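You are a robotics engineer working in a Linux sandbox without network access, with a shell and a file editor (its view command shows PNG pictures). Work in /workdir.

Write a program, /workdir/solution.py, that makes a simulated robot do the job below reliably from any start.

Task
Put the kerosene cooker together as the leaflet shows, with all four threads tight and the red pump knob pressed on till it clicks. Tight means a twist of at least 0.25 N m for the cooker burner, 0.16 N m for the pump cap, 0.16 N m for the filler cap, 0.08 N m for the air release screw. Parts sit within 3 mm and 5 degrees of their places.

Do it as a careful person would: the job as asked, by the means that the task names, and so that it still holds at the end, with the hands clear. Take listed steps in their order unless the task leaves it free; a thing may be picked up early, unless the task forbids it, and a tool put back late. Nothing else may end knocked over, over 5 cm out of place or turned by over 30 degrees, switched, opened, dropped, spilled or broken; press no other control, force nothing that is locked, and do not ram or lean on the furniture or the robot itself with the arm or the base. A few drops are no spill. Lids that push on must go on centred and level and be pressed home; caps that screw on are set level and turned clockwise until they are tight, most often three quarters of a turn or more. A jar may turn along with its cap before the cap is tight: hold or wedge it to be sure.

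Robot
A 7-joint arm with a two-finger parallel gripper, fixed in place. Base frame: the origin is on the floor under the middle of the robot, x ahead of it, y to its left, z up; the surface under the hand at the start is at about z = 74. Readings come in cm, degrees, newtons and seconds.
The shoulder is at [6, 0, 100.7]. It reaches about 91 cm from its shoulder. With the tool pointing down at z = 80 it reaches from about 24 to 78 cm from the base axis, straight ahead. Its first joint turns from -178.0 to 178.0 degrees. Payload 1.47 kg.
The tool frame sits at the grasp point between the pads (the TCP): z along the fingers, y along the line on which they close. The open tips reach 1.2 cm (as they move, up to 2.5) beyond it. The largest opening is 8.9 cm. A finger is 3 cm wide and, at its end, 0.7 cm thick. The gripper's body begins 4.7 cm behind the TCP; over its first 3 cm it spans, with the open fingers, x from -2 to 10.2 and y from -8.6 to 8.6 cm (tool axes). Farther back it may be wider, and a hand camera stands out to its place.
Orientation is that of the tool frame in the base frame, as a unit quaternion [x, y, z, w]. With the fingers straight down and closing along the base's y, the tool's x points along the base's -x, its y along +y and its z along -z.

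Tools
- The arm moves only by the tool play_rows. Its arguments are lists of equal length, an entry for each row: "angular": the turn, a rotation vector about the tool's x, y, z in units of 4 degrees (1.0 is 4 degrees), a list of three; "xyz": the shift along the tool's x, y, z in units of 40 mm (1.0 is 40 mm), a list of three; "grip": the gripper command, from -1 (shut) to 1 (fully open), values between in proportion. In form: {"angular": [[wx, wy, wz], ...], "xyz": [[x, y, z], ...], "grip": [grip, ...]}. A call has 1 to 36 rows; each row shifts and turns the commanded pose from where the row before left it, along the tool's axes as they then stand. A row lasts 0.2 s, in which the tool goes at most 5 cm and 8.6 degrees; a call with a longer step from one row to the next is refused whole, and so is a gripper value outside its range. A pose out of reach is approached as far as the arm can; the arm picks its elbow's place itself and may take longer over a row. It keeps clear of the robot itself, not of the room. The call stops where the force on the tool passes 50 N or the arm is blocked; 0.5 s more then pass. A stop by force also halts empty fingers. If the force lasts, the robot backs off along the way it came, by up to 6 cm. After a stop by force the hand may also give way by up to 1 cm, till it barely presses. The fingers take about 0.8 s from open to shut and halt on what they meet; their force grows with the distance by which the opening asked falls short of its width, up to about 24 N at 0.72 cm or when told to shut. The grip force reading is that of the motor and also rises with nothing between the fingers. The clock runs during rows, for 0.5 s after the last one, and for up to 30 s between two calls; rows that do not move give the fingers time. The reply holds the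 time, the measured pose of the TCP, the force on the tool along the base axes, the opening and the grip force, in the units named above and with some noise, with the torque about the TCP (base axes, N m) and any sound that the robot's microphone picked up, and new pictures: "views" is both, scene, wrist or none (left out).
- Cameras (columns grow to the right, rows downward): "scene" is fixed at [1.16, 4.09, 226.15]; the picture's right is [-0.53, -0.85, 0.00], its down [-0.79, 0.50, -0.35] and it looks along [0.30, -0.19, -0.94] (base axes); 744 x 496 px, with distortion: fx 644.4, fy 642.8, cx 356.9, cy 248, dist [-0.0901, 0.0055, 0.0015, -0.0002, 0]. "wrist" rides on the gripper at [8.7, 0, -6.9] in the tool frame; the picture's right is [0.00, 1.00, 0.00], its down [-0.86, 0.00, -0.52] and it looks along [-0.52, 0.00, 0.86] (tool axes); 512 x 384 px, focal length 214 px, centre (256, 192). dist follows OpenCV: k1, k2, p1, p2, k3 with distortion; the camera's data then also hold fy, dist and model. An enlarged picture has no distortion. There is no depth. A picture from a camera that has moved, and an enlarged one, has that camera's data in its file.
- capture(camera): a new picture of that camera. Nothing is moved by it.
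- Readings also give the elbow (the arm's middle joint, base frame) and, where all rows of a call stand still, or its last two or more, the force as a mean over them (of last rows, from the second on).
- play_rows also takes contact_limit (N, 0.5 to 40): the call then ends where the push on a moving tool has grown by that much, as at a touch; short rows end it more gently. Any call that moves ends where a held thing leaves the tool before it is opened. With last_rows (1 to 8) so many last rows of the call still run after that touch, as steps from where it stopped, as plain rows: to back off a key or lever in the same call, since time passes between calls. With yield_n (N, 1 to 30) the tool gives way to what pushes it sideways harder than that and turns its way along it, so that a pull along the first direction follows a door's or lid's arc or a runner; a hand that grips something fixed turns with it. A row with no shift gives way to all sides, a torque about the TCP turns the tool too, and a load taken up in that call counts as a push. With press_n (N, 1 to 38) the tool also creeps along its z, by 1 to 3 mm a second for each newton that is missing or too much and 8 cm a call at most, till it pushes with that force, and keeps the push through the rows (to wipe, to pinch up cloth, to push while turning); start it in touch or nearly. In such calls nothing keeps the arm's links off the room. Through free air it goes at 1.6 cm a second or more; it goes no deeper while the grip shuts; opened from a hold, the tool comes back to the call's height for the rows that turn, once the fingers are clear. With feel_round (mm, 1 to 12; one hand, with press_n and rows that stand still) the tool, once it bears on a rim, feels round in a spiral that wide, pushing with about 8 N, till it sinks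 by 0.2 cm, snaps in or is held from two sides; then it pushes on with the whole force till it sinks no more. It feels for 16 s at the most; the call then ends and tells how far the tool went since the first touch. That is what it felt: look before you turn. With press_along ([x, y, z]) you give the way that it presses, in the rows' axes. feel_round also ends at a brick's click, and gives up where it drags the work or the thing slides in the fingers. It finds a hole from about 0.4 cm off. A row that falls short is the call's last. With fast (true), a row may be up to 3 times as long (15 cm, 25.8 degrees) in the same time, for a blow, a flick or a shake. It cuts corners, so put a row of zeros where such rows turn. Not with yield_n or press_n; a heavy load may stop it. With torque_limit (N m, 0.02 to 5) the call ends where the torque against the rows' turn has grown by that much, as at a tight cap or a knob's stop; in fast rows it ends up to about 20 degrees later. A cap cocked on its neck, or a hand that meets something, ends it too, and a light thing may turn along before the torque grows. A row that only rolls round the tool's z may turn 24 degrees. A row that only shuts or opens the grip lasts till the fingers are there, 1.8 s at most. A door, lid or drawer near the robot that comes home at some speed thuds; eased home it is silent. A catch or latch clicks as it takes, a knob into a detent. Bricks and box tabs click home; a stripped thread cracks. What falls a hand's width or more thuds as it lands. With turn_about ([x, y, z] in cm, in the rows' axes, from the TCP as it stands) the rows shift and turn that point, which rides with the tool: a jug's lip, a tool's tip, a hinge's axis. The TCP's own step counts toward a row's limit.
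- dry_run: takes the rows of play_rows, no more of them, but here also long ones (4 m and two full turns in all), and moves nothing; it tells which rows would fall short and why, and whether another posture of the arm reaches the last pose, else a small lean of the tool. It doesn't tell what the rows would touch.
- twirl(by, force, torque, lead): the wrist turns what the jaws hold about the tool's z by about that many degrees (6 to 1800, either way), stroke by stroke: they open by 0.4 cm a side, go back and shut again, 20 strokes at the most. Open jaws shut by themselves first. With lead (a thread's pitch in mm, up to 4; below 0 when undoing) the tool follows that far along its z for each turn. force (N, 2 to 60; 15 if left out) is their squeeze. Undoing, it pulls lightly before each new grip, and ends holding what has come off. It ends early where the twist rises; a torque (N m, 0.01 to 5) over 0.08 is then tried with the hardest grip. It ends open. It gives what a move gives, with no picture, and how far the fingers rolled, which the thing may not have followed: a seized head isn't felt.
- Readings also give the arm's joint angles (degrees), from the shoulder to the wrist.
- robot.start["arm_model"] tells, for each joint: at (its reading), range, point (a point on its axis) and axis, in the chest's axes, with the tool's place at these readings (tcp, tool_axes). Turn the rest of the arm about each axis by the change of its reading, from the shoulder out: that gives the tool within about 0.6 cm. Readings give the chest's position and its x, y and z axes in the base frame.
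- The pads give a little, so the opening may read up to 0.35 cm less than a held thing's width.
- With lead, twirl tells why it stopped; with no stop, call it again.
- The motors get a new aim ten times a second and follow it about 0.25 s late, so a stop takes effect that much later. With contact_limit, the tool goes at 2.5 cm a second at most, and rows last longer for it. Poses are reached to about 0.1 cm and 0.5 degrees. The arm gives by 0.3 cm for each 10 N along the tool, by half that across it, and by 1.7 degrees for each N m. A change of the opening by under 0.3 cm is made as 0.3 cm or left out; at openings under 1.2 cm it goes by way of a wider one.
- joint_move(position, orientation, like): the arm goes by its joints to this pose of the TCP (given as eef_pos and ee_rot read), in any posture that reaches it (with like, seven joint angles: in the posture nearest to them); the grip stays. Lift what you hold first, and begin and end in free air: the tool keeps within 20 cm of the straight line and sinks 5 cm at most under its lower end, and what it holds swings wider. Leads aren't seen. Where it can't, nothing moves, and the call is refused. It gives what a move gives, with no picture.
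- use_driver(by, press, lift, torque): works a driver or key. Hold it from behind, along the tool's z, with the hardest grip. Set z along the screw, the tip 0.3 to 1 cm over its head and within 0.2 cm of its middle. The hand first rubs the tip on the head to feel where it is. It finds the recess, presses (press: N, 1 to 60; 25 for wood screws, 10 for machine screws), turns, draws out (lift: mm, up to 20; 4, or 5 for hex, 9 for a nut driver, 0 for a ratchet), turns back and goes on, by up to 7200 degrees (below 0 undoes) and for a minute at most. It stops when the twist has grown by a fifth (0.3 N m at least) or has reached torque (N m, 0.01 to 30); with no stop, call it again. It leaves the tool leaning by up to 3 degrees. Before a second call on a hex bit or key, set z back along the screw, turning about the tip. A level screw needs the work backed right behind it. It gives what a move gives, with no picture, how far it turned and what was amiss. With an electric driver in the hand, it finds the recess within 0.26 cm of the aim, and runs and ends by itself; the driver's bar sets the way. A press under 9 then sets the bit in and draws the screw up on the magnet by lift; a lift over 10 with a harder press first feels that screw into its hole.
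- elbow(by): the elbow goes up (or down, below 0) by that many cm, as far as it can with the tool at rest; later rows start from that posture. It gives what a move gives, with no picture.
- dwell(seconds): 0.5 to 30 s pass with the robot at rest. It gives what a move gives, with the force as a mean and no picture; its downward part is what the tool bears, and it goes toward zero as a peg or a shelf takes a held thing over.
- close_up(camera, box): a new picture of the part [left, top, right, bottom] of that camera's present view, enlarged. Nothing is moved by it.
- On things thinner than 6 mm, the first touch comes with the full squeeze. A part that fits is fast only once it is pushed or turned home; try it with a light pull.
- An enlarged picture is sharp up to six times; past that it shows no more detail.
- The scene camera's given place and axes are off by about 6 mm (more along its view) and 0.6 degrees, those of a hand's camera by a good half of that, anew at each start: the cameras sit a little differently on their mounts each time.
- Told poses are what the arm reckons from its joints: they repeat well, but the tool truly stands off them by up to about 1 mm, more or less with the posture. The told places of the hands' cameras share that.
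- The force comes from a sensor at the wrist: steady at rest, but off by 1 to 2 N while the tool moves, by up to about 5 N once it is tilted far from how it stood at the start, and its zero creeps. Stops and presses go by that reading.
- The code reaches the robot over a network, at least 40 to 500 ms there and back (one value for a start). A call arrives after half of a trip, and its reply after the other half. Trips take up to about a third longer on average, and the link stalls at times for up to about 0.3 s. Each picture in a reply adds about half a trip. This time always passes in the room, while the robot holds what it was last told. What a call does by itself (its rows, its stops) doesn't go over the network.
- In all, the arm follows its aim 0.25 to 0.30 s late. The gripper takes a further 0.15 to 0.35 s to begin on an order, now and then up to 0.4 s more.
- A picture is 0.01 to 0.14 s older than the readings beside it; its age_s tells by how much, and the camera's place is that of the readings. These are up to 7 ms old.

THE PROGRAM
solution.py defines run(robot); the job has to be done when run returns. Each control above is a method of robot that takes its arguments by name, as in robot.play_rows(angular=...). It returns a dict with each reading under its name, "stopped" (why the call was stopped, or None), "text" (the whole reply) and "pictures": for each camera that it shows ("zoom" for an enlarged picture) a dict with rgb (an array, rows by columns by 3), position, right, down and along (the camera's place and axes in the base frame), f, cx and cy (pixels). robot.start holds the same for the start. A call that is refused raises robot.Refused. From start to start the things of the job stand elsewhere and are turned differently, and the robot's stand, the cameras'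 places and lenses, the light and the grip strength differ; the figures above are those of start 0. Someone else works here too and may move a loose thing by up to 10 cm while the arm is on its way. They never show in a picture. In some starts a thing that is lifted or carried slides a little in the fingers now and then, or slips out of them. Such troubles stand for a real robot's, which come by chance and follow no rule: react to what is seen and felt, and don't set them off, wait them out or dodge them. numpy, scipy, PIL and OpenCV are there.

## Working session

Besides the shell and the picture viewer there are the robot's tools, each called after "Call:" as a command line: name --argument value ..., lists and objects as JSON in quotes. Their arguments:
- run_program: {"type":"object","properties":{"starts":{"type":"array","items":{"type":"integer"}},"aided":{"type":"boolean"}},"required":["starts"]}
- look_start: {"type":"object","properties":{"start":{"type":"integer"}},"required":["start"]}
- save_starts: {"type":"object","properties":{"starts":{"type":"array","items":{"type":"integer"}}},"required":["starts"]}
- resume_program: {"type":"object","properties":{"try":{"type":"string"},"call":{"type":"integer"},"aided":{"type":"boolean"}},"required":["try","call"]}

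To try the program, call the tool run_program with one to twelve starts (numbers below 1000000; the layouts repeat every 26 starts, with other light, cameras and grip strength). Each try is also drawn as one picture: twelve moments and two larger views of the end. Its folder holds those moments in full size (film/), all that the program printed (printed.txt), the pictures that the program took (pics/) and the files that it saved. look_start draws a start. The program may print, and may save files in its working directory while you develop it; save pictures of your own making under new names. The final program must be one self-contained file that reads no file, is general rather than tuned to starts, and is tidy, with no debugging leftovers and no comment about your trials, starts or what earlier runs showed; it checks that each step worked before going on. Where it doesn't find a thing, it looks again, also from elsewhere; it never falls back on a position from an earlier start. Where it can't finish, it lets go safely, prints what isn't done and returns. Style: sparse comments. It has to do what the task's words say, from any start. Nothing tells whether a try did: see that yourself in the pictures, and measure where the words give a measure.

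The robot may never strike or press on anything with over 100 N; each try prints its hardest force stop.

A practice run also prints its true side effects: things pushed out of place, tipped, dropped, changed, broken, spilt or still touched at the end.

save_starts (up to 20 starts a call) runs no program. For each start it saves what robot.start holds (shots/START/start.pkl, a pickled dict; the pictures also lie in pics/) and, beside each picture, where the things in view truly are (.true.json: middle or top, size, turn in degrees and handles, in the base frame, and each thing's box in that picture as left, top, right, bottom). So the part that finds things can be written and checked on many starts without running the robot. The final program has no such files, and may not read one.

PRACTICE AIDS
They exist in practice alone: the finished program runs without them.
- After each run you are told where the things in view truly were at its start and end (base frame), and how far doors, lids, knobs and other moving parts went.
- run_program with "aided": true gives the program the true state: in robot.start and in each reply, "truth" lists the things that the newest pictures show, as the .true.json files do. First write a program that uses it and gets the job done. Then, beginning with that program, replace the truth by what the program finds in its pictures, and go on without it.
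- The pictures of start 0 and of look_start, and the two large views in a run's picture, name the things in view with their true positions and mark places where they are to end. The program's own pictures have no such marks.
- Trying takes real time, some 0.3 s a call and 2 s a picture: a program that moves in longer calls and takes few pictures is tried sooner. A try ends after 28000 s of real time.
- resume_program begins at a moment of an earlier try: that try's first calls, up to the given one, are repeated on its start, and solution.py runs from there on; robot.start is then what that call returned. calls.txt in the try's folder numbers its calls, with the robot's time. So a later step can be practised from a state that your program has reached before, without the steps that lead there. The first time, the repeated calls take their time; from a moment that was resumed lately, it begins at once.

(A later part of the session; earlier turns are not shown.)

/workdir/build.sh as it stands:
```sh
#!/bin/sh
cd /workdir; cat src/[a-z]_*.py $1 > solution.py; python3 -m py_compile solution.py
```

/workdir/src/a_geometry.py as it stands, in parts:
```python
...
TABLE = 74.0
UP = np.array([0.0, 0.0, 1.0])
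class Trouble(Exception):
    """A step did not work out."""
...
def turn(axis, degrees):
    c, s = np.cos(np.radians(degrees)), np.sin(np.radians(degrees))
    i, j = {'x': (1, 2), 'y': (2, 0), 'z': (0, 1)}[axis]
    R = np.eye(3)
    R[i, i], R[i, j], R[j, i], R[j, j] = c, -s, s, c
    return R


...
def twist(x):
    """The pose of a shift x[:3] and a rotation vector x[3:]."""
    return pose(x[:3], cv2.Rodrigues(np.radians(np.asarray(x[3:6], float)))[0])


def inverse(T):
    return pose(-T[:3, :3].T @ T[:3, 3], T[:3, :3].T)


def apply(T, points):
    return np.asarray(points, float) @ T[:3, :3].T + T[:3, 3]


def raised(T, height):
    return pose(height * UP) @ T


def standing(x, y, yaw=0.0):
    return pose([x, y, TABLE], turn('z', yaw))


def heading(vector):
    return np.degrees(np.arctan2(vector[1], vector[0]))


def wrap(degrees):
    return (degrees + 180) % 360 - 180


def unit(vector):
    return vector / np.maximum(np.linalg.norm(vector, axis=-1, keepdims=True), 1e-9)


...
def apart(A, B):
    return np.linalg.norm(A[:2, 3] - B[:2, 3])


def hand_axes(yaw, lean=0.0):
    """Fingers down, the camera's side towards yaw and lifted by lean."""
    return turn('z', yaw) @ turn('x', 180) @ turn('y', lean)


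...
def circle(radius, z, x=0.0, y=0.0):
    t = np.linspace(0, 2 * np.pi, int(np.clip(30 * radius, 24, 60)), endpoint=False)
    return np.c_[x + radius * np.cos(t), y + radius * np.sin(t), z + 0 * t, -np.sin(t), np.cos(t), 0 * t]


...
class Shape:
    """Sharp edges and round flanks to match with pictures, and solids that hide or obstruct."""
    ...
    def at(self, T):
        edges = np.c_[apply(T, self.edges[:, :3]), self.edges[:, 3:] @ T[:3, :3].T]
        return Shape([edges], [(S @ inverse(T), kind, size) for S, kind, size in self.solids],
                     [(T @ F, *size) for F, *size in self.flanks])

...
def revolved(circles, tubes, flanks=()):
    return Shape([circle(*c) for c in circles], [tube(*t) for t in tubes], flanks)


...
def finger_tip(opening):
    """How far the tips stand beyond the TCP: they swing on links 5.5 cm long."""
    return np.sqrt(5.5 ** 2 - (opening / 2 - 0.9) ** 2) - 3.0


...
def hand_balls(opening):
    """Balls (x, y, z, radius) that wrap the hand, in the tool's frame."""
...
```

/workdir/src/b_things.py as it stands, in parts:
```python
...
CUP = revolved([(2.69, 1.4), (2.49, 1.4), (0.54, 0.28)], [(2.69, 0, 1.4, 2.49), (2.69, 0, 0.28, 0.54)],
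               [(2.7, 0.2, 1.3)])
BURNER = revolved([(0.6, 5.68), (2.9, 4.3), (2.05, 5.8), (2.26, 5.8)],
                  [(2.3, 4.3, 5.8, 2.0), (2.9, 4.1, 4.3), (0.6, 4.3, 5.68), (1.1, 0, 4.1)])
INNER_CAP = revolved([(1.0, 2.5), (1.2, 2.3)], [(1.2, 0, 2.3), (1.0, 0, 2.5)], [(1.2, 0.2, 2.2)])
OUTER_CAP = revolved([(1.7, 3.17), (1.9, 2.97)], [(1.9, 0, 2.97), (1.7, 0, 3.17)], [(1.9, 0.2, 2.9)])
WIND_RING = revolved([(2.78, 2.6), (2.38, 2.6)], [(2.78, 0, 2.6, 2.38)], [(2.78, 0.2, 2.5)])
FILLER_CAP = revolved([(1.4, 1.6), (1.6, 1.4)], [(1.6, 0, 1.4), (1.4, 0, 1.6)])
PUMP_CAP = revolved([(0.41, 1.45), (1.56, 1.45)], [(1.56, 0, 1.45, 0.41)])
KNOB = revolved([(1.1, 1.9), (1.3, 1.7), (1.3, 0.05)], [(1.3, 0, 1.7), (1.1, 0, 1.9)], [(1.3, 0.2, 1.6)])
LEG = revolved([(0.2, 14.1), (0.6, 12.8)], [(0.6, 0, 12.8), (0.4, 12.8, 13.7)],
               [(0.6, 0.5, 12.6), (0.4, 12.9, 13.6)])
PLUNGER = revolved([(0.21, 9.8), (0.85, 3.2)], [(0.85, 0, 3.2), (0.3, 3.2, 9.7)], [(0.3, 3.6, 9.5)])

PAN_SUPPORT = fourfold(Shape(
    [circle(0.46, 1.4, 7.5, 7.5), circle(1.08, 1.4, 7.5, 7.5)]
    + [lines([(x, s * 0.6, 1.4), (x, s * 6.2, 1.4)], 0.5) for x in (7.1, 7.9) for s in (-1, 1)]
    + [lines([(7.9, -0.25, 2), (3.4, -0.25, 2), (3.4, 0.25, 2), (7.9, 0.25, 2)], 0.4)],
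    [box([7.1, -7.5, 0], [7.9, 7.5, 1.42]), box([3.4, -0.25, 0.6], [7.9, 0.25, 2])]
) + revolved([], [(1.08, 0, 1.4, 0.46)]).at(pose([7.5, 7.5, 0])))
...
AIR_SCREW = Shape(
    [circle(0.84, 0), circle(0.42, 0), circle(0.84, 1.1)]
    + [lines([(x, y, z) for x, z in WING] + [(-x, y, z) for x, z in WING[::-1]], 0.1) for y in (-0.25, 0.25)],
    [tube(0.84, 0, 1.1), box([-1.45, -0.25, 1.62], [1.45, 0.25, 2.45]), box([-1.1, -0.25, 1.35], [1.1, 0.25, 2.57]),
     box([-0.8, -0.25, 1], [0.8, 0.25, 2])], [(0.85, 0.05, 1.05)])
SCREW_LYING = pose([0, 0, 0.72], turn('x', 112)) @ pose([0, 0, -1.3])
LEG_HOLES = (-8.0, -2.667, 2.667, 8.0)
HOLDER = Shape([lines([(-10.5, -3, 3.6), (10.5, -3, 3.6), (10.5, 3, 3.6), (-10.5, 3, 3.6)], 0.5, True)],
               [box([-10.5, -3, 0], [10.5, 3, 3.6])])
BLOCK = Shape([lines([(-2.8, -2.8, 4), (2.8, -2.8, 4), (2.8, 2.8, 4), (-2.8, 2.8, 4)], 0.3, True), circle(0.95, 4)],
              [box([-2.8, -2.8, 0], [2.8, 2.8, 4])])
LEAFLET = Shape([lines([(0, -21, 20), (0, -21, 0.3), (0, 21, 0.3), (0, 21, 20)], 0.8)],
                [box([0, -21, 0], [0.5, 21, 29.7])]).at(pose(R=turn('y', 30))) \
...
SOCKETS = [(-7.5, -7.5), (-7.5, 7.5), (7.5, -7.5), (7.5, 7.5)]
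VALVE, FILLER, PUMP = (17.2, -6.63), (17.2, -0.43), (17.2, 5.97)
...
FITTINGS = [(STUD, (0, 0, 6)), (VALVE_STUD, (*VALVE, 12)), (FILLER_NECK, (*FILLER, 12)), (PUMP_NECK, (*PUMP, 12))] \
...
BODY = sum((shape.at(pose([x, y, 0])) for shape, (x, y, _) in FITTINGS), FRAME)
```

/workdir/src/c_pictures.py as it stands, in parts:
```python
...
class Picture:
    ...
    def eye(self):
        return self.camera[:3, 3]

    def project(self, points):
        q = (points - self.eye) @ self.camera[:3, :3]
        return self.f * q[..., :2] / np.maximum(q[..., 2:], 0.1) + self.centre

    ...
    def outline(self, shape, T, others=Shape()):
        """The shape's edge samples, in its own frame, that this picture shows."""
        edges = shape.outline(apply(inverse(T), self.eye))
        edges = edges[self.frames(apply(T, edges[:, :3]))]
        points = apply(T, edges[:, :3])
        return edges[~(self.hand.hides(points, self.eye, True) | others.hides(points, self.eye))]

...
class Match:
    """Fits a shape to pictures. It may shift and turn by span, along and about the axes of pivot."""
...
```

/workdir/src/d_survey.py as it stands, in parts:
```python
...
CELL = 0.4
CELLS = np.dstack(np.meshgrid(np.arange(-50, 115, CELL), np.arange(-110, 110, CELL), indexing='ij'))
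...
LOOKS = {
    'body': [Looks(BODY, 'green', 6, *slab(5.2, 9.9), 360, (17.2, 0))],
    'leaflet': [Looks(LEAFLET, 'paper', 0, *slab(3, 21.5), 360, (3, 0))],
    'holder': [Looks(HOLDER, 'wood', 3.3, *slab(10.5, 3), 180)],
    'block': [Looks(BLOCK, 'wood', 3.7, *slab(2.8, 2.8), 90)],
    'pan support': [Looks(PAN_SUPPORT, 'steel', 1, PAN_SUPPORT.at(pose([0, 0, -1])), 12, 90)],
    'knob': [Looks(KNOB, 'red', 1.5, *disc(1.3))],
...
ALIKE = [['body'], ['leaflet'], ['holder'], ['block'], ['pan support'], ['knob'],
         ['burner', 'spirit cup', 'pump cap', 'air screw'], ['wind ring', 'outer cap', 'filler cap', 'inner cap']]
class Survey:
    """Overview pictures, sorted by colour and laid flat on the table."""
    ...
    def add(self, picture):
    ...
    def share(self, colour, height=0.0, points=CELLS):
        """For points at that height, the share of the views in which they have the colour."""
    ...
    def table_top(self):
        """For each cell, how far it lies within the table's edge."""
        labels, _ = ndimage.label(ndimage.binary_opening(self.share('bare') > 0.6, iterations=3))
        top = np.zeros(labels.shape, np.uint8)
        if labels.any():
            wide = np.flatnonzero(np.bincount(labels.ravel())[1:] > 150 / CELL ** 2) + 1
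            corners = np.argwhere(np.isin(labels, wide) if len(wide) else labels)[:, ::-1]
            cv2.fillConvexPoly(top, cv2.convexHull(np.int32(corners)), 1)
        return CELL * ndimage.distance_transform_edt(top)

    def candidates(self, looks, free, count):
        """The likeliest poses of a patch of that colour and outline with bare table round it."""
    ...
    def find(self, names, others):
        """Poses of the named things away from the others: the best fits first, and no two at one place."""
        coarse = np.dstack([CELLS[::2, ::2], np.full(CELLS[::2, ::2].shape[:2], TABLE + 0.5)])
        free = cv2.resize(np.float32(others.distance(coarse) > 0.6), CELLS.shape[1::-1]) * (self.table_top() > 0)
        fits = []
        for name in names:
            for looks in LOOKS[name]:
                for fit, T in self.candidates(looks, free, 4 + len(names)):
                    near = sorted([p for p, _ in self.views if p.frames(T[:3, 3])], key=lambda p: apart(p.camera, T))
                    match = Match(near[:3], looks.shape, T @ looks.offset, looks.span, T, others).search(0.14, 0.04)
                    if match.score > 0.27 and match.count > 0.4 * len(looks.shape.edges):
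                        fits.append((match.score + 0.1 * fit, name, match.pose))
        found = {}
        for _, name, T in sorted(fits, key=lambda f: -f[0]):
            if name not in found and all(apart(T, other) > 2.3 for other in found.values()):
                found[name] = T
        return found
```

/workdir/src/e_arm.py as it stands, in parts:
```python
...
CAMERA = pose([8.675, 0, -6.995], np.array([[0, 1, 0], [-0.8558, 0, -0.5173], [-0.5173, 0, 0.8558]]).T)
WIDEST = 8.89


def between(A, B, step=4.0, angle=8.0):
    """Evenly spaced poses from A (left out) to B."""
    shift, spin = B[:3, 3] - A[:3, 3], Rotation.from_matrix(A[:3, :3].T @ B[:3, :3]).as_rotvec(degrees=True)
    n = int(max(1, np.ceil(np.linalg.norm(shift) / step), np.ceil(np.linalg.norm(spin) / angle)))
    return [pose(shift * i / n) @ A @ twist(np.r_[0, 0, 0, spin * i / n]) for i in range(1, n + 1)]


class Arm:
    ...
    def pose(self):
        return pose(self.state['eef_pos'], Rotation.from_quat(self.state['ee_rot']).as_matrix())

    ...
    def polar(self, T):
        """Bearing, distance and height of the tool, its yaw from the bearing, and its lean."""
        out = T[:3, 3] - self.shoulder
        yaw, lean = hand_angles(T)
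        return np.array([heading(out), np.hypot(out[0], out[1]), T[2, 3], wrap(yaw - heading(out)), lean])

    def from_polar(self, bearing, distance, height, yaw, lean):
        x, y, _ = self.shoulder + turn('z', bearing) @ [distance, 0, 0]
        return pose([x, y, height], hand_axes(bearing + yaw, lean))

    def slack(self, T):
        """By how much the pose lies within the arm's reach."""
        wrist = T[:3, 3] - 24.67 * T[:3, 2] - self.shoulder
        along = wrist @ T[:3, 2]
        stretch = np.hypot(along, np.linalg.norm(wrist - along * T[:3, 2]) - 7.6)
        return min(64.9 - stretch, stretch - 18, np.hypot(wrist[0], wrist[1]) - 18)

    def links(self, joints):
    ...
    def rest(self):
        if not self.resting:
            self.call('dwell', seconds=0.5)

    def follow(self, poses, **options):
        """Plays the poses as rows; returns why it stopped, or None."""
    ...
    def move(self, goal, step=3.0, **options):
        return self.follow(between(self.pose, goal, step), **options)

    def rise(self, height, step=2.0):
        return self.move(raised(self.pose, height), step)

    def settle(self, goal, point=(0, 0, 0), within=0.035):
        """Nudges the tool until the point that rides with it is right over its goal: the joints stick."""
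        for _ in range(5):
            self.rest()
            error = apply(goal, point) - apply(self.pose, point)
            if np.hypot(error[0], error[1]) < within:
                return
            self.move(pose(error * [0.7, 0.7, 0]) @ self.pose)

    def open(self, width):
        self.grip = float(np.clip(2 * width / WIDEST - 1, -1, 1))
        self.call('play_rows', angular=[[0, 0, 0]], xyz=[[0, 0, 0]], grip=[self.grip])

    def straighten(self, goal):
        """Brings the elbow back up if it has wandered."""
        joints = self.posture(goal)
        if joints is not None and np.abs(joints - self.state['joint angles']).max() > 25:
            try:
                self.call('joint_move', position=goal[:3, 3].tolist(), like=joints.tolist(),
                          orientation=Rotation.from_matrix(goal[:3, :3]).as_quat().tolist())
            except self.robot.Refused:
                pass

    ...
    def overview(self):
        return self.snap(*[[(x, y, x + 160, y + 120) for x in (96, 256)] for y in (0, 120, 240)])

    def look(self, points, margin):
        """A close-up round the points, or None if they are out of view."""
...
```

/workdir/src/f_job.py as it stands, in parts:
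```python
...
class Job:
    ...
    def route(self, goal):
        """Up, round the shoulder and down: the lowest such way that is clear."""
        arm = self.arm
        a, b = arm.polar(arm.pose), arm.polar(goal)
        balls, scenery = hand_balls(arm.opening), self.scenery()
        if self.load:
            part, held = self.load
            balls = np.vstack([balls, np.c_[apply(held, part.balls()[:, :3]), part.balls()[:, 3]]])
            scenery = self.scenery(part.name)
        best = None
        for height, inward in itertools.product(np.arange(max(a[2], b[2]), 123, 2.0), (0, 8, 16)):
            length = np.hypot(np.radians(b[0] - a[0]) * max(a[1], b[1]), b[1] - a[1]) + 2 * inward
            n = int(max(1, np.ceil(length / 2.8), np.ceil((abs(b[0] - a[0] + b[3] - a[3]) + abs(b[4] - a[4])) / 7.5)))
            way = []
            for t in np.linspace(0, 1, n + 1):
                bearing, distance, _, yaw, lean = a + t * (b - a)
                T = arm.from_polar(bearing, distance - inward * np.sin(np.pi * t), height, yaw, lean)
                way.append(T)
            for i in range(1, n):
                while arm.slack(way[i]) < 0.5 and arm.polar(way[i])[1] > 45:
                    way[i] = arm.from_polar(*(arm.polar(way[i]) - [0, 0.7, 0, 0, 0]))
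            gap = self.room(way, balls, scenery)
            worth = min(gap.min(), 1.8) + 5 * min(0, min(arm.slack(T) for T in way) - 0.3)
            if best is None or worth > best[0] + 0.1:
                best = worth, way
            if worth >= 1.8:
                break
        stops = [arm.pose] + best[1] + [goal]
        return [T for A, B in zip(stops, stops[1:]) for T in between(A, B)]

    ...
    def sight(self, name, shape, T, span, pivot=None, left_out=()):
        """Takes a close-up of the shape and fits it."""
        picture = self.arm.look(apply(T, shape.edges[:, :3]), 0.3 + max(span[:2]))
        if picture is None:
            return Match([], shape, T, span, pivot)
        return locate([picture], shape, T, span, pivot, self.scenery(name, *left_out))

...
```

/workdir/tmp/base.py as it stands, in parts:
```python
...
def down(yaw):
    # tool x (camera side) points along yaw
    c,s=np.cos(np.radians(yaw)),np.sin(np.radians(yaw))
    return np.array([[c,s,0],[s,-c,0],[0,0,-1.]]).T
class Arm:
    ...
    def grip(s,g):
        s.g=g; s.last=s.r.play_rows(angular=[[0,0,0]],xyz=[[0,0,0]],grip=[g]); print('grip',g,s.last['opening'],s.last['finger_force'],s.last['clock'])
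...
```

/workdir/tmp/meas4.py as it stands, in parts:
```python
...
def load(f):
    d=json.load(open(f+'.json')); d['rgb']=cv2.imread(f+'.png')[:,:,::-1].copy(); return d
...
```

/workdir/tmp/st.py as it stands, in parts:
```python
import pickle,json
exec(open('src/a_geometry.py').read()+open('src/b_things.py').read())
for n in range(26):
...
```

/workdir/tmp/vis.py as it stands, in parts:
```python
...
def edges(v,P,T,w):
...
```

```bash
cd /workdir && python3 - <<'E'
s=open('src/d_survey.py').read()
s=s.replace("return CELL * ndimage.distance_transform_edt(top)","return CELL * (ndimage.distance_transform_edt(top) - ndimage.distance_transform_edt(1 - top))")
s=s.replace("""CELLS.shape[1::-1]) * (self.table_top() > 0)
        fits = []""","""CELLS.shape[1::-1])
        fits, inland = [], self.table_top()""")
s=s.replace("self.candidates(looks, free, 4 + len(names))","self.candidates(looks, free * (inland > -looks.size / 2), 4 + len(names))")
open('src/d_survey.py','w').write(s)

s=open('src/b_things.py').read()
s=s.replace("""LEG = revolved([(0.2, 14.1), (0.6, 12.8)], [(0.6, 0, 12.8), (0.4, 12.8, 13.7)],""","""LEG = revolved([(0.2, 14.1), (0.6, 12.8), (0.6, 0.15)], [(0.6, 0, 12.8), (0.4, 12.8, 13.7)],""")
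open('src/b_things.py','w').write(s)

s=open('src/e_arm.py').read()
s=s.replace('''    def slack(self, T):
        """By how much the pose lies within the arm's reach."""
        wrist = T[:3, 3] - 24.67 * T[:3, 2] - self.shoulder
        along = wrist @ T[:3, 2]
        stretch = np.hypot(along, np.linalg.norm(wrist - along * T[:3, 2]) - 7.6)
        return min(64.9 - stretch, stretch - 18, np.hypot(wrist[0], wrist[1]) - 18)
''','''    def wrist(self, T):
        """The way from the shoulder to the last joint but one, which stands beside the tool's axis."""
        out = T[:3, 3] - 24.67 * T[:3, 2] - self.shoulder
        return out - 7.6 * unit(out - (out @ T[:3, 2]) * T[:3, 2])

    def slack(self, T):
        """By how much the pose lies within the arm's reach."""
        out = self.wrist(T)
        return min(64.9 - np.linalg.norm(out), np.linalg.norm(out) - 18, np.hypot(out[0], out[1]) - 11)

    def forearm(self, T):
        """Centres of balls of FOREARM's radius that wrap the wrist and the forearm."""
        out = self.wrist(T)
        return self.shoulder + np.array([out - s * (unit(out) - 0.25 * UP) for s in (0, 7, 14)])
''')
s=s.replace("WIDEST = 8.89\n","WIDEST = 8.89\nFOREARM = 6.5\n")
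s=s.replace('''    def from_polar(self''','''    def present(self):
        """polar() of the tool now, its yaw counted the way that the last joint is wound."""
        now = self.polar(self.pose)
        now[3] = wrap(now[3] + self.state['joint angles'][6]) - self.state['joint angles'][6]
        return now

    def from_polar(self''')
s=s.replace('''    def settle(self, goal, point=(0, 0, 0), within=0.035):
        """Nudges the tool until the point that rides with it is right over its goal: the joints stick."""
        for _ in range(5):''','''    def settle(self, goal, point=(0, 0, 0), within=0.06):
        """Nudges the tool until the point that rides with it is right over its goal: the joints stick."""
        for _ in range(4):''')
s=s.replace('''    def straighten(self''','''    def press(self, force, rows=10, **options):
        """Pushes straight down with that force."""
        return self.call('play_rows', angular=[[0, 0, 0]] * rows, xyz=[[0, 0, 0]] * rows, grip=[self.grip] * rows,
                         press_n=force, press_along=(-self.pose[2, :3]).tolist(), **options)

    def straighten(self''')
open('src/e_arm.py','w').write(s)
E
cat > src/f_parts.py <<'E'


# ---------------------------------------------------------------- the parts and their grips

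class Grip:
    """How the fingers take a thing that rests on the table: by that width, at point, their lowest corner at
    the height low. sides are the ways that the hand may face, if it matters; rest is how the thing lies."""

    def __init__(self, width, low, point=(0, 0), sides=None, rest=np.eye(4), leans=(0, 8, 15, 22, 28, 34, -8, -16)):
        self.width, self.low, self.point, self.sides, self.rest, self.leans = width, low, point, sides, rest, leans

    def tool(self, yaw, lean):
        """The tool's pose in the thing's frame."""
        R, aside = hand_axes(yaw, lean), -0.9 * np.clip(lean / 20, -1, 1) if abs(lean) < 45 else -1.45
        height = self.low + (1.45 - abs(aside)) * abs(np.sin(np.radians(lean)))
        return inverse(self.rest) @ pose(np.r_[self.point, height] - R @ [aside, 0, finger_tip(self.width)], R)


class Part:
    """seat: its foot's place on the body; entry: how far above that it first meets anything; mark: what it goes
    on; symmetry: the turn that leaves it the same; thread: the twist asked and the way that it screws down."""

    def __init__(self, name, shape, grip, seat=(0, 0, 0), entry=0.0, mark=None, symmetry=15, thread=None):
        self.name, self.shape, self.grip, self.seat = name, shape, grip, pose(seat)
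        self.entry, self.mark, self.symmetry, self.thread = entry, mark, symmetry, thread
        self.radius = np.hypot(*shape.edges[:, :2].T).max()
        self.height = shape.edges[:, 2].max()

    def balls(self):
        """Balls that wrap it, in its own frame."""
        if self.shape is PAN_SUPPORT:
            return np.array([(*(turn('z', a) @ [7.5, y, 1]), 1.4) for a in (0, 90, 180, 270)
                             for y in np.arange(-7.5, 7, 2.5)])
        r = min(self.radius, 1.0)
        ring = [turn('z', a) @ [self.radius - r, 0, 0] for a in range(0, 360, 45 if self.radius > 1 else 360)]
        return np.array([(x, y, z, 1.2 * r) for x, y, _ in ring for z in np.arange(0.5 * r, self.height, 1.2)])


LEGS = [f'leg {i + 1}' for i in range(4)]
PARTS = [
    Part('spirit cup', CUP, Grip(5.4, 0.25), (0, 0, 5.2), 1.7, 'stud'),
    Part('burner', BURNER, Grip(4.6, 4.5), (0, 0, 5.5), 1.4, 'stud', thread=(0.25, 1.4)),
    Part('inner cap', INNER_CAP, Grip(2.4, 1.4), (0, 0, 10.1), 1.3, 'burner'),
    Part('outer cap', OUTER_CAP, Grip(3.8, 1.5), (0, 0, 10.1), 2.6, 'burner'),
    Part('wind ring', WIND_RING, Grip(5.56, 0.8), (0, 0, 9.8), 3.5, 'outer cap'),
    *[Part(leg, LEG, Grip(1.2, 10.3), (*s, 1.2), 4.0, f'socket {leg[-1]}') for leg, s in zip(LEGS, SOCKETS)],
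    Part('pan support', PAN_SUPPORT, Grip(0.5, 0.55, (4.85, 0), (0, 180)), (0, 0, 14.0), 1.4, 'legs', 90),
    Part('air screw', AIR_SCREW, Grip(0.5, 1.3, sides=(0, 180)), (*VALVE, 11.1), 1.1, 'valve', thread=(0.08, 1.1)),
    Part('filler cap', FILLER_CAP, Grip(3.2, 0.25), (*FILLER, 10.8), 1.3, 'filler', thread=(0.16, 1.3)),
    Part('plunger', PLUNGER, Grip(0.6, 7.7), (*PUMP, 5.0), 7.2, 'pump'),
    Part('pump cap', PUMP_CAP, Grip(3.2, 0.25), (*PUMP, 11.0), 3.8, 'plunger', thread=(0.16, 1.2)),
    Part('knob', KNOB, Grip(2.6, 0.3), (*PUMP, 13.5), 1.3, 'plunger'),
]
PART = {part.name: part for part in PARTS}
WING_ENDS = Grip(2.96, 0.12, (0, -0.7), (90, -90), SCREW_LYING)
WING_FLIP = Grip(2.96, 0.1, (0, -0.5), (90,), SCREW_LYING, (58,))
FLIP = 96
RISER = Grip(2.25, 3.9, sides=(30, 150, 210, 330))

SHAPES = {'body': BODY, 'holder': HOLDER, 'block': BLOCK, 'leaflet': LEAFLET, **{p.name: p.shape for p in PARTS}}
MARKS = dict(zip(['stud', 'valve', 'filler', 'pump', 'socket 1', 'socket 2', 'socket 3', 'socket 4'], FITTINGS))
STOCK = {'holder': {leg: pose([x, 0, 0.6]) for leg, x in zip(LEGS, LEG_HOLES)}, 'block': {'plunger': pose([0, 0, 0.6])}}
E
rm src/f_job.py
cat > src/g_scene.py <<'E'


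# ---------------------------------------------------------------- where things are, and the ways between them

class Scene:
    def __init__(self, arm):
        self.arm = arm
        self.where = {}
        self.carrier = {}
        self.load = None
        self.tint = self.inland = None

    def scenery(self, *left_out):
        return sum((SHAPES[name].at(T) for name, T in self.where.items() if name not in left_out), Shape())

    def carried_by(self, name):
        return [rider for rider, carrier in self.carrier.items() if carrier == name]

    def place(self, name, T):
        """Notes where a thing is; what it carries goes with it."""
        if name in self.where:
            for rider in self.carried_by(name):
                self.where[rider] = T @ inverse(self.where[name]) @ self.where[rider]
        else:
            for rider, seat in STOCK.get(name, {}).items():
                self.where[rider], self.carrier[rider] = T @ seat, name
        self.where[name] = T

    def held_pose(self):
        return self.arm.pose @ self.load[1]

    # ---- room to move

    def room(self, poses, balls, scenery):
        """For each pose of the tool, the least gap from the scenery to the balls and the forearm."""
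        points = np.array([np.vstack([apply(T, balls[:, :3]), self.arm.forearm(T)]) for T in poses])
        return (scenery.distance(points) - np.r_[balls[:, 3], [FOREARM] * 3]).min(1)

    def best_tool(self, tools, opening, scenery, lift):
        """Of these poses of the tool, the one with most room and reach up to lift above it, and its worth."""
        arm = self.arm
        rated = [(min(arm.slack(T), arm.slack(raised(T, lift))), abs(arm.polar(T)[3]), T) for T in tools]
        rated = [r for r in rated if r[0] > 0.7 and r[1] < 152]
        if not rated:
            return -np.inf, None
        gaps = np.min([self.room([raised(T, h) for _, _, T in rated], hand_balls(opening), scenery)
                       for h in (0, 1.5, 3, 5, 8, 12)], 0)
        worth = [4 * min(gap, 0.3) + min(gap, 1.5) + 0.3 * min(slack, 3) - yaw / 300
                 for gap, (slack, yaw, _) in zip(gaps, rated)]
        return max(worth), rated[int(np.argmax(worth))][2]

    def plan(self, part, grip, seat, symmetry):
        """The tool's poses at the part and, with the same grasp, at its seat."""
        here, best = self.where[part.name], (-np.inf,)
        nested = [name for name in self.carried_by('body') if apart(self.where[name], seat) < 1 and name != 'pan support']
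        repeats = [pose(R=turn('z', a)) for a in range(0, 360, 360 if grip.sides and grip.point[0] == 0 else part.symmetry)]
        for lean in grip.leans:
            for side in grip.sides or (0,):
                tool = grip.tool(side, lean)
                worth, take = self.best_tool([here @ R @ tool for R in repeats], grip.width + 1.6,
                                             self.scenery(part.name), max(7, part.entry + 2))
                more, put = self.best_tool([seat @ pose(R=turn('z', a)) @ tool for a in range(0, 360, symmetry)],
                                           grip.width + 1.2, self.scenery(part.name, *nested), part.entry + 5)
                best = max(best, (worth + more - abs(lean) / 12, take, put), key=lambda option: option[0])
            if best[0] > 6:
                break
        return best

    def route(self, goal):
        """Up, round the shoulder and down: the lowest such way that is clear."""
        arm = self.arm
        a, b = arm.present(), arm.polar(goal)
        balls, scenery = hand_balls(arm.opening), self.scenery()
        if self.load:
            part, held = self.load
            balls = np.vstack([balls, np.c_[apply(held, part.balls()[:, :3]), part.balls()[:, 3]]])
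            scenery = self.scenery(part.name)
        best = None
        for height, inward in itertools.product(np.arange(max(a[2], b[2]), 123, 2.0), (0, 8, 16)):
            length = np.hypot(np.radians(b[0] - a[0]) * max(a[1], b[1]), b[1] - a[1]) + 2 * inward
            n = int(max(1, np.ceil(length / 2.8), np.ceil((abs(b[0] - a[0] + b[3] - a[3]) + abs(b[4] - a[4])) / 7.5)))
            way = []
            for t in np.linspace(0, 1, n + 1):
                bearing, distance, _, yaw, lean = a + t * (b - a)
                way.append(arm.from_polar(bearing, distance - inward * np.sin(np.pi * t), height, yaw, lean))
            for i in range(1, n):
                while arm.slack(way[i]) < 0.5 and arm.polar(way[i])[1] > 45:
                    way[i] = arm.from_polar(*(arm.polar(way[i]) - [0, 0.7, 0, 0, 0]))
            worth = min(self.room(way, balls, scenery).min(), 1.8) + 5 * min(0, min(arm.slack(T) for T in way) - 0.3)
            if best is None or worth > best[0] + 0.1:
                best = worth, way
            if worth >= 1.8:
                break
        stops = [arm.pose] + best[1] + [goal]
        return [T for A, B in zip(stops, stops[1:]) for T in between(A, B)]

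    def travel(self, goal):
        stop = self.arm.follow(self.route(goal))
        if stop:
            raise Trouble(f'stopped on the way ({stop})')
        self.arm.straighten(goal)
        if np.abs(self.arm.pose - goal).max() > 0.25:
            self.arm.move(goal)

    # ---- looking

    def sweep(self, distance=52, height=118, lean=25):
        """Overviews round the arm, as far as the table goes."""
        survey, first = Survey(self.tint), self.arm.present()[0]
        for step in (30, -30):
            bearing = first
            while step > 0 and not survey.views or self.goes_on(survey, bearing + 0.8 * step):
                bearing += step if survey.views else 0
                self.travel(self.arm.from_polar(bearing, distance, height, 0, lean))
                survey.add(self.arm.overview())
        self.tint = survey.table
        return survey

    def goes_on(self, survey, bearing):
        ray = self.arm.shoulder[:2] + np.outer(np.arange(30, 86), turn('z', bearing)[:2, 0])
        return abs(bearing) < 150 and survey.share('bare', 0, ray[None]).sum() > 6

    def note(self, survey, names):
        """Notes the named things that the survey shows, and gives those that it does not."""
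        missing = []
        for group in ALIKE:
            wanted = [name for name in group if name in names]
            if wanted:
                found = survey.find(wanted, self.scenery(*wanted, *[r for w in wanted for r in self.carried_by(w)]))
                for name, T in found.items():
                    self.place(name, T)
                missing += [name for name in wanted if name not in found]
        return missing

    def seek(self, names):
        """Looks for things near where they last were, then all over the table from several distances."""
        if all(name in self.where for name in names):
            survey, (bearing, distance) = Survey(self.tint), self.arm.polar(self.where[names[0]])[:2]
            for aside in (-10, 10):
                self.travel(self.arm.from_polar(bearing + aside, np.clip(distance - 3, 35, 60), 108, 0, 20))
                survey.add(self.arm.overview())
            names = self.note(survey, names)
        for view in ((52, 118, 25), (62, 108, 20), (36, 112, 25)):
            if names:
                names = self.note(self.sweep(*view), names)
        if names:
            raise Trouble(f'not found: {", ".join(names)}')

    def calibrate(self):
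        """Finds the hand camera's true seat, and the body exactly."""
        arm, body, pictures = self.arm, self.where['body'], []
        bearing, distance = arm.polar(body @ pose([5, 0, 0]))[:2]
        for aside, yaw in ((12, 0), (12, 115), (-12, -115)):
            self.travel(arm.from_polar(bearing + aside, np.clip(distance, 35, 60), TABLE + 31, yaw, 0))
            for fitting in FITTINGS:
                picture = arm.look(apply(body, fitting[1]), 3.2)
                if picture is not None:
                    pictures.append((picture, fitting))
        mount, body = calibrate(pictures, body)
        if np.abs(mount).max() > 2:
            raise Trouble('the views of the body do not agree')
        arm.mount = mount
        self.place('body', body)

    def sight(self, shape, T, span, *left_out, pivot=None):
        """Takes a close-up of the shape and fits it."""
        picture = self.arm.look(apply(T, shape.edges[:, :3]), 0.3 + max(span[:2]))
        if picture is None:
            return Match([], shape, T, span, pivot)
        return locate([picture], shape, T, span, pivot, self.scenery(*left_out))
E
cat > src/h_job.py <<'E'


# ---------------------------------------------------------------- the job

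class Lost(Trouble):
    """A thing is not where it was."""

    def __init__(self, name):
        super().__init__(f'the {name} is not where it was')
        self.name = name


class Job(Scene):
    def prepare(self):
        survey = self.sweep()
        if self.note(survey, ['body']):
            self.seek(['body'])
        self.calibrate()
        for picture, _ in survey.views:
            picture.camera = picture.told @ twist(self.arm.mount)
        self.inland = survey.table_top()
        missing = [name for name in self.note(survey, list(LOOKS)[1:]) if name != 'leaflet']
        if missing:
            self.seek(missing)

    # ---- taking hold and letting go

    def check(self, part, span):
        """Looks closely at a part that is about to be taken."""
        T = self.where[part.name]
        spin = {PAN_SUPPORT: 2, AIR_SCREW: 8}.get(part.shape, 0) * span
        match = self.sight(part.shape, T, [span, span, 0, 0, 0, spin], part.name)
        if match.score < 0.33:
            raise Lost(self.carrier.get(part.name, part.name))
        self.where[part.name] = match.pose
        return match.pose

    def pick(self, part, grip, take):
        arm = self.arm
        tool = inverse(self.where[part.name]) @ take
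        clear = apply(self.where[part.name], part.shape.edges[:, :3])[:, 2].max() - (take @ [0, 0, 2.5, 1])[2]
        arm.open(grip.width + 1.6)
        self.travel(raised(take, max(7, clear + 2)))
        arm.move(raised(self.check(part, 1.2) @ tool, clear + 1))
        take = self.check(part, 0.4) @ tool
        arm.settle(take)
        arm.move(take, 0.3, contact_limit=6)
        if arm.pose[2, 3] > take[2, 3] + 0.3:
            raise Trouble(f'the fingers met something over the {part.name}')
        arm.open(0)
        if abs(arm.opening - grip.width) > 0.4:
            raise Lost(self.carrier.get(part.name, part.name))
        self.load = part, inverse(arm.pose) @ self.where[part.name]
        self.carrier.pop(part.name, None)
        arm.rise(5, 1.0)
        self.in_hand()

    def in_hand(self):
        """Looks at how the part sits between the fingers."""
        arm, part = self.arm, self.load[0]
        arm.rest()
        if arm.opening < 0.2:
            self.load = None
            raise Lost(part.name)
        pad, T = arm.pose @ pose([0, 0, finger_tip(arm.opening) - 0.7]), self.held_pose()
        match = self.sight(part.shape, T, [0.12, 0.1, 0, 0, 0, 0], part.name, pivot=pad)
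        slid = locate(match.pictures, part.shape, T, [0.8, 0.08, 1.2, 0, 12, 0], pad, match.others)
        if slid.score > max(match.score + 0.08, 0.4):
            match = slid
        self.load = part, inverse(arm.pose) @ match.pose

    def release(self, spare=1.2):
        arm, part = self.arm, self.load[0]
        self.where[part.name], self.load = self.held_pose(), None
        arm.open(arm.opening + spare)

    # ---- setting parts in their places

    def aim(self, part):
        """Looks at what the part goes on, and gives its seat."""
        seat = self.where['body'] @ part.seat
        self.where[part.name] = self.held_pose()
        if part.mark == 'legs':
            return self.aim_at_legs(seat)
        if part.mark in MARKS:
            shape, (x, y, _) = MARKS[part.mark]
            match = self.sight(shape, self.where['body'] @ pose([x, y, 0]), [1, 1, 0, 0, 0, 0], 'body')
        else:
            match = self.sight(SHAPES[part.mark], self.where[part.mark], [1, 1, 0, 0, 0, 0], part.mark)
        if match.score < 0.3:
            raise Lost('body')
        seat[:2, 3] = match.pose[:2, 3]
        return seat

    def aim_at_legs(self, seat):
        tips = []
        for leg in LEGS:
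            match = self.sight(SPIGOT, self.where[leg], [0.8, 0.8, 0, 0, 0, 0], leg)
            if match.score > 0.35:
                tips.append((self.where['body'] @ PART[leg].seat)[:2, 3].tolist() + match.pose[:2, 3].tolist())
        if len(tips) < 2:
            raise Lost('body')
        was, now = np.array(tips)[:, :2], np.array(tips)[:, 2:]
        a, b = (was - was.mean(0)) @ [1, 1j], (now - now.mean(0)) @ [1, 1j]
        R = turn('z', np.degrees(np.angle(np.vdot(a, b))))
        return pose([*now.mean(0), 0], R) @ pose([*-was.mean(0), 0]) @ seat

    def goal_for(self, seat, symmetry=None):
        """The tool's pose that stands the held part on the seat, turned as little as may be."""
        T = self.held_pose()
        R = Rotation.align_vectors([UP], [T[:3, 2]])[0].as_matrix() @ T[:3, :3]
        if symmetry:
            R = seat[:3, :3] @ turn('z', symmetry * round(heading((seat[:3, :3].T @ R)[:, 0]) / symmetry))
        return pose(seat[:3, 3], R) @ inverse(self.load[1])

    def insert(self, part, put):
        arm = self.arm
        self.travel(raised(put, part.entry + min(7, max(4.5, 2.2 + 1.6 * part.radius))))
        self.in_hand()
        seat = self.aim(part)
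        goal = self.goal_for(seat, 90 if part.shape is PAN_SUPPORT else None)
        arm.move(raised(goal, part.entry + 0.6))
        arm.settle(goal, self.load[1][:3, 3])
        arm.move(raised(goal, -1.0), 0.15, contact_limit=5)
        arm.rest()
        return seat

    # ---- the air screw lies on its side

    def flip_spot(self, part):
        """A free place where the lying screw can be stood up."""
        arm, scenery, spots = self.arm, self.scenery(part.name), []
        for bearing, distance in itertools.product(range(-140, 141, 4), (46, 50, 54)):
            x, y, _ = arm.from_polar(bearing, distance, 0, 0, 0)[:3, 3]
            if self.inland[tuple(np.round(([x, y] - CELLS[0, 0]) / CELL).astype(int))] > 6:
                T = standing(x, y, bearing - 90) @ SCREW_LYING
                spots.append((min(4, self.flip_room(T, scenery)) - apart(T, self.where[part.name]) / 100, T))
        return max(spots, key=lambda spot: spot[0])[1]

    def flip_poses(self, T):
        """The tool's poses from taking the screw that lies at T to setting it upright there."""
        take = T @ WING_FLIP.tool(90, WING_FLIP.leans[0])
        middle = pose(apply(T, [0, 0, 1.3]), take[:3, :3])
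        return [middle @ pose(R=turn('y', -a)) @ inverse(middle) @ take for a in np.linspace(0, FLIP, 17)]

    def flip_room(self, T, scenery):
        poses = self.flip_poses(T)
        poses = [raised(G, h) for G in poses[::4] for h in (0.5, 5)]
        if abs(self.arm.polar(poses[0])[3]) > 12 or min(self.arm.slack(G) for G in poses) < 1:
            return -np.inf
        return self.room(poses, hand_balls(4.6), scenery).min()

    def lay(self, part, grip, spot, symmetry=360):
        """Takes a part to another place on the table."""
        _, take, put = self.plan(part, grip, spot, symmetry)
        self.pick(part, grip, take)
        self.travel(raised(put, 5))
        self.arm.move(raised(put, 0.7))
        self.arm.move(raised(put, -0.5), 0.15, contact_limit=4)
        self.release()
        self.arm.rise(6)

    def stand_up(self, part):
        arm = self.arm
        if self.flip_room(self.where[part.name], self.scenery(part.name)) < 2:
            spot = self.flip_spot(part)
            self.lay(part, WING_ENDS, spot)
            self.where[part.name] = spot
        self.pick(part, WING_FLIP, self.flip_poses(self.where[part.name])[0])
        poses = [raised(G, 5) for G in self.flip_poses(self.where[part.name])]
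        arm.follow(poses)
        arm.move(raised(poses[-1], -3.5))
        arm.move(raised(poses[-1], -5), 0.1, contact_limit=3)
        foot = self.held_pose()
        self.release(1.6)
        arm.rise(6, 1.0)
        self.where[part.name] = standing(foot[0, 3], foot[1, 3], heading(foot[:3, 0]))
E
python3 - <<'E'
s=open('/workdir/src/b_things.py').read()
s=s.replace("PLUNGER = ","SPIGOT = revolved([(0.2, 14.1), (0.6, 12.8)], [(0.6, 0, 12.8), (0.4, 12.8, 13.7)], [(0.4, 12.9, 13.6)])\nPLUNGER = ",1)
open('/workdir/src/b_things.py','w').write(s)
E
cat > tmp/devlib.py <<'E'

# ======== dev only
import pickle, os, time, traceback
LOG=open('log.txt','w'); COUNT=[0]; NCALL=[0]
def fmt(x): return np.round(x,2).tolist() if isinstance(x,np.ndarray) else round(float(x),2) if isinstance(x,(float,np.floating)) else x
def log(*a): print(*[fmt(x) for x in a],file=LOG,flush=True)
class Counted:
    def __init__(s,r): s.r=r; s.start=r.start; s.Refused=r.Refused
    def __getattr__(s,n):
        def f(**k):
            NCALL[0]+=1
            return getattr(s.r,n)(**k)
        return f
_init=Arm.__init__
def init(self,robot): _init(self,Counted(robot))
Arm.__init__=init
_call=Arm.call
SKIP=('clock','eef_pos','ee_rot','wrist_force','moment','opening','finger_force','joint angles','elbow','chest position','chest axes',"joints allow a turn about the tool's z of",'mean force')
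def call(self,name,**k):
    r=_call(self,name,**k)
    extra=[l[:46] if l.startswith('stopped in row') and 'as much as was asked' in l else l for l in r['text'].split('\n') if l.split(':')[0] not in SKIP]
    log('    .',NCALL[0],f"{r['clock']}s",name.replace('play_',''),len(k.get('xyz',[])) or '',{a:b for a,b in k.items() if a not in('xyz','angular','grip','position','orientation','like','seconds','press_along')} or '',r['eef_pos'],'F',r.get('mean force',r['wrist_force']),'M',r['moment'],'o',r['opening'],r['finger_force'],['q']+[round(x) for x in r['joint angles']] if len(k.get('xyz',[]))>8 and len(k)==3 or name in('joint_move','twirl') else '',extra or '')
    return r
Arm.call=call
_locate=locate
def locate(pictures,shape,T,span,pivot=None,others=Shape()):
    m=_locate(pictures,shape,T,span,pivot,others); COUNT[0]+=1
    name=[k for k,v in {**SHAPES,**{a:b[0] for a,b in MARKS.items()},'spigot':SPIGOT}.items() if v is shape] or ['?']
    log('  fit',COUNT[0],name[0],'score',m.score,'n',m.count,'x',m.x[m.span>0],'at',m.pose[:3,3])
    for j,p in enumerate(pictures[:4]):
        im=p.rgb[:,:,::-1].copy()
        for u in p.project(apply(m.pose,p.outline(shape,m.pose,others)[:,:3])): cv2.circle(im,tuple(np.round(u).astype(int)),1,(255,255,0),-1)
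        cv2.imwrite(f'f{COUNT[0]:03d}_{j}_{name[0].replace(" ","")}.jpg',im)
    pickle.dump(([(cv2.imencode('.png',p.rgb)[1],p.f,p.centre,p.told,p.camera,p.hand.solids) for p in pictures],name[0],T,span,pivot,others.solids,m.pose),open(f'f{COUNT[0]:03d}.pkl','wb'))
    return m
def save(job,tag):
    a={k:v for k,v in job.arm.__dict__.items() if k not in('robot','state')}; j={k:v for k,v in job.__dict__.items() if k!='arm'}
    j['load']=j['load'] and (j['load'][0].name,j['load'][1]); a['lens']=dict(a['lens'])
    pickle.dump((a,j,NCALL[0]),open(f's{NCALL[0]:04d}.pkl','wb')); log('## saved',tag,NCALL[0])
def restore(robot,path):
    a,j,NCALL[0]=pickle.load(open(path,'rb')); arm=Arm.__new__(Arm); arm.__dict__.update(a); arm.robot=Counted(robot); arm.state=robot.start
    job=Job(arm); job.__dict__.update(j); job.load=job.load and (PART[job.load[0]],job.load[1]); return job
def logged(cls,name,show=lambda a,r:''):
    f=getattr(cls,name)
    def g(self,*a,**k):
        t=time.process_time(); r=f(self,*a,**k); log('--',name,*[getattr(x,'name',x) for x in a if isinstance(x,(Part,str,list))],show(self,r),f'{time.process_time()-t:.1f}cpu'); return r
    setattr(cls,name,g)
logged(Scene,'plan',lambda s,r:(fmt(r[0]),[fmt(np.round(s.arm.polar(T))) for T in r[1:] if T is not None]))
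logged(Scene,'calibrate',lambda s,r:(fmt(s.arm.mount),fmt(s.where['body'][:2,3]),fmt(heading(s.where['body'][:3,0]))))
logged(Scene,'note',lambda s,r:('missing',r,{k:fmt(np.round(T[:2,3],1)) for k,T in s.where.items()}))
E
cat > tmp/exp3.py <<'E'
def run(robot):
    job=Job(Arm(robot)); arm=job.arm
    job.prepare(); save(job,'prepared')
    for part in PARTS[:2]:
        log('==',part.name)
        _,take,put=job.plan(part,part.grip,job.where['body']@part.seat,part.symmetry)
        job.pick(part,part.grip,take); seat=job.insert(part,put)
        log('after',job.held_pose()[:3,3]-seat[:3,3]); save(job,'touched')
        if part.thread:
            arm.press(10,feel_round=3); log('felt',job.held_pose()[:3,3]-seat[:3,3])
            for i in range(14):
                r=arm.call('twirl',by=180,force=20,torque=0.33,lead=1.0)
                m=job.sight(part.shape,raised(seat,.5),[.2,.2,1.2,0,0,0],part.name,'spirit cup')
                if r['stopped']: break
            job.load=None; job.where[part.name]=m.pose
        else: job.release()
        job.carrier[part.name]='body'; arm.rise(6); save(job,'done')
E
cat tmp/devlib.py tmp/exp3.py > tmp/d.py; ./build.sh tmp/d.py
```

```text
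(no output)
```

Call:
run_program --starts '[4]' --aided true

```text
start 4: the program ran to its end; ended at 397 s after 151 calls; force stops 0; side effects: none; picture: runs/012_start4/film.png
truly, at the start (base frame, cm): kerosene cooker body middle [49.1, -1.7, 80.1], turned -85.0 degrees; spirit cup middle [51.7, 44.7, 74.7], turned 56.0 degrees; inner burner cap middle [30.2, 31.3, 75.2], turned -7.0 degrees; outer burner cap middle [33.8, -3.0, 75.6], turned -61.0 degrees; wind ring middle [38.3, 31.7, 75.3], turned -106.0 degrees; cooker leg middle [49.4, 36.1, 81.6], turned -92.0 degrees; cooker leg middle [49.2, 30.8, 81.6], turned -92.0 degrees; cooker leg middle [49.0, 25.4, 81.6], turned -92.0 degrees; cooker leg middle [48.8, 20.1, 81.6], turned -92.0 degrees; pan support middle [54.6, -35.5, 75.0], turned 178.0 degrees; pump plunger middle [39.8, -25.6, 79.5], turned -123.0 degrees; cooker burner middle [63.7, 37.2, 76.9], turned 97.0 degrees; pump cap middle [28.8, -21.5, 74.7], turned 158.0 degrees; pump knob middle [32.5, -43.6, 75.0], turned -6.0 degrees; filler cap middle [40.1, -55.8, 74.8], turned 152.0 degrees; air release screw middle [38.3, -36.2, 74.7], turned -90.0 degrees
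truly, at the end (base frame, cm): kerosene cooker body middle [48.9, -1.8, 80.1], turned -84.0 degrees; spirit cup middle [48.2, 5.0, 79.9], turned 17.0 degrees; inner burner cap middle [30.2, 31.3, 75.2], turned -7.0 degrees; outer burner cap middle [33.8, -3.0, 75.6], turned -61.0 degrees; wind ring middle [38.3, 31.7, 75.3], turned -106.0 degrees; cooker leg middle [49.4, 36.1, 81.6], turned -92.0 degrees; cooker leg middle [49.2, 30.8, 81.6], turned -92.0 degrees; cooker leg middle [49.0, 25.4, 81.6], turned -92.0 degrees; cooker leg middle [48.8, 20.1, 81.6], turned -92.0 degrees; pan support middle [54.6, -35.5, 75.0], turned 178.0 degrees; pump plunger middle [39.8, -25.6, 79.5], turned -123.0 degrees; cooker burner middle [48.2, 5.0, 82.4], turned 55.0 degrees; pump cap middle [28.8, -21.5, 74.7], turned 158.0 degrees; pump knob middle [32.5, -43.6, 75.0], turned -6.0 degrees; filler cap middle [40.1, -55.8, 74.8], turned 152.0 degrees; air release screw middle [38.3, -36.2, 74.7], turned -90.0 degrees
```

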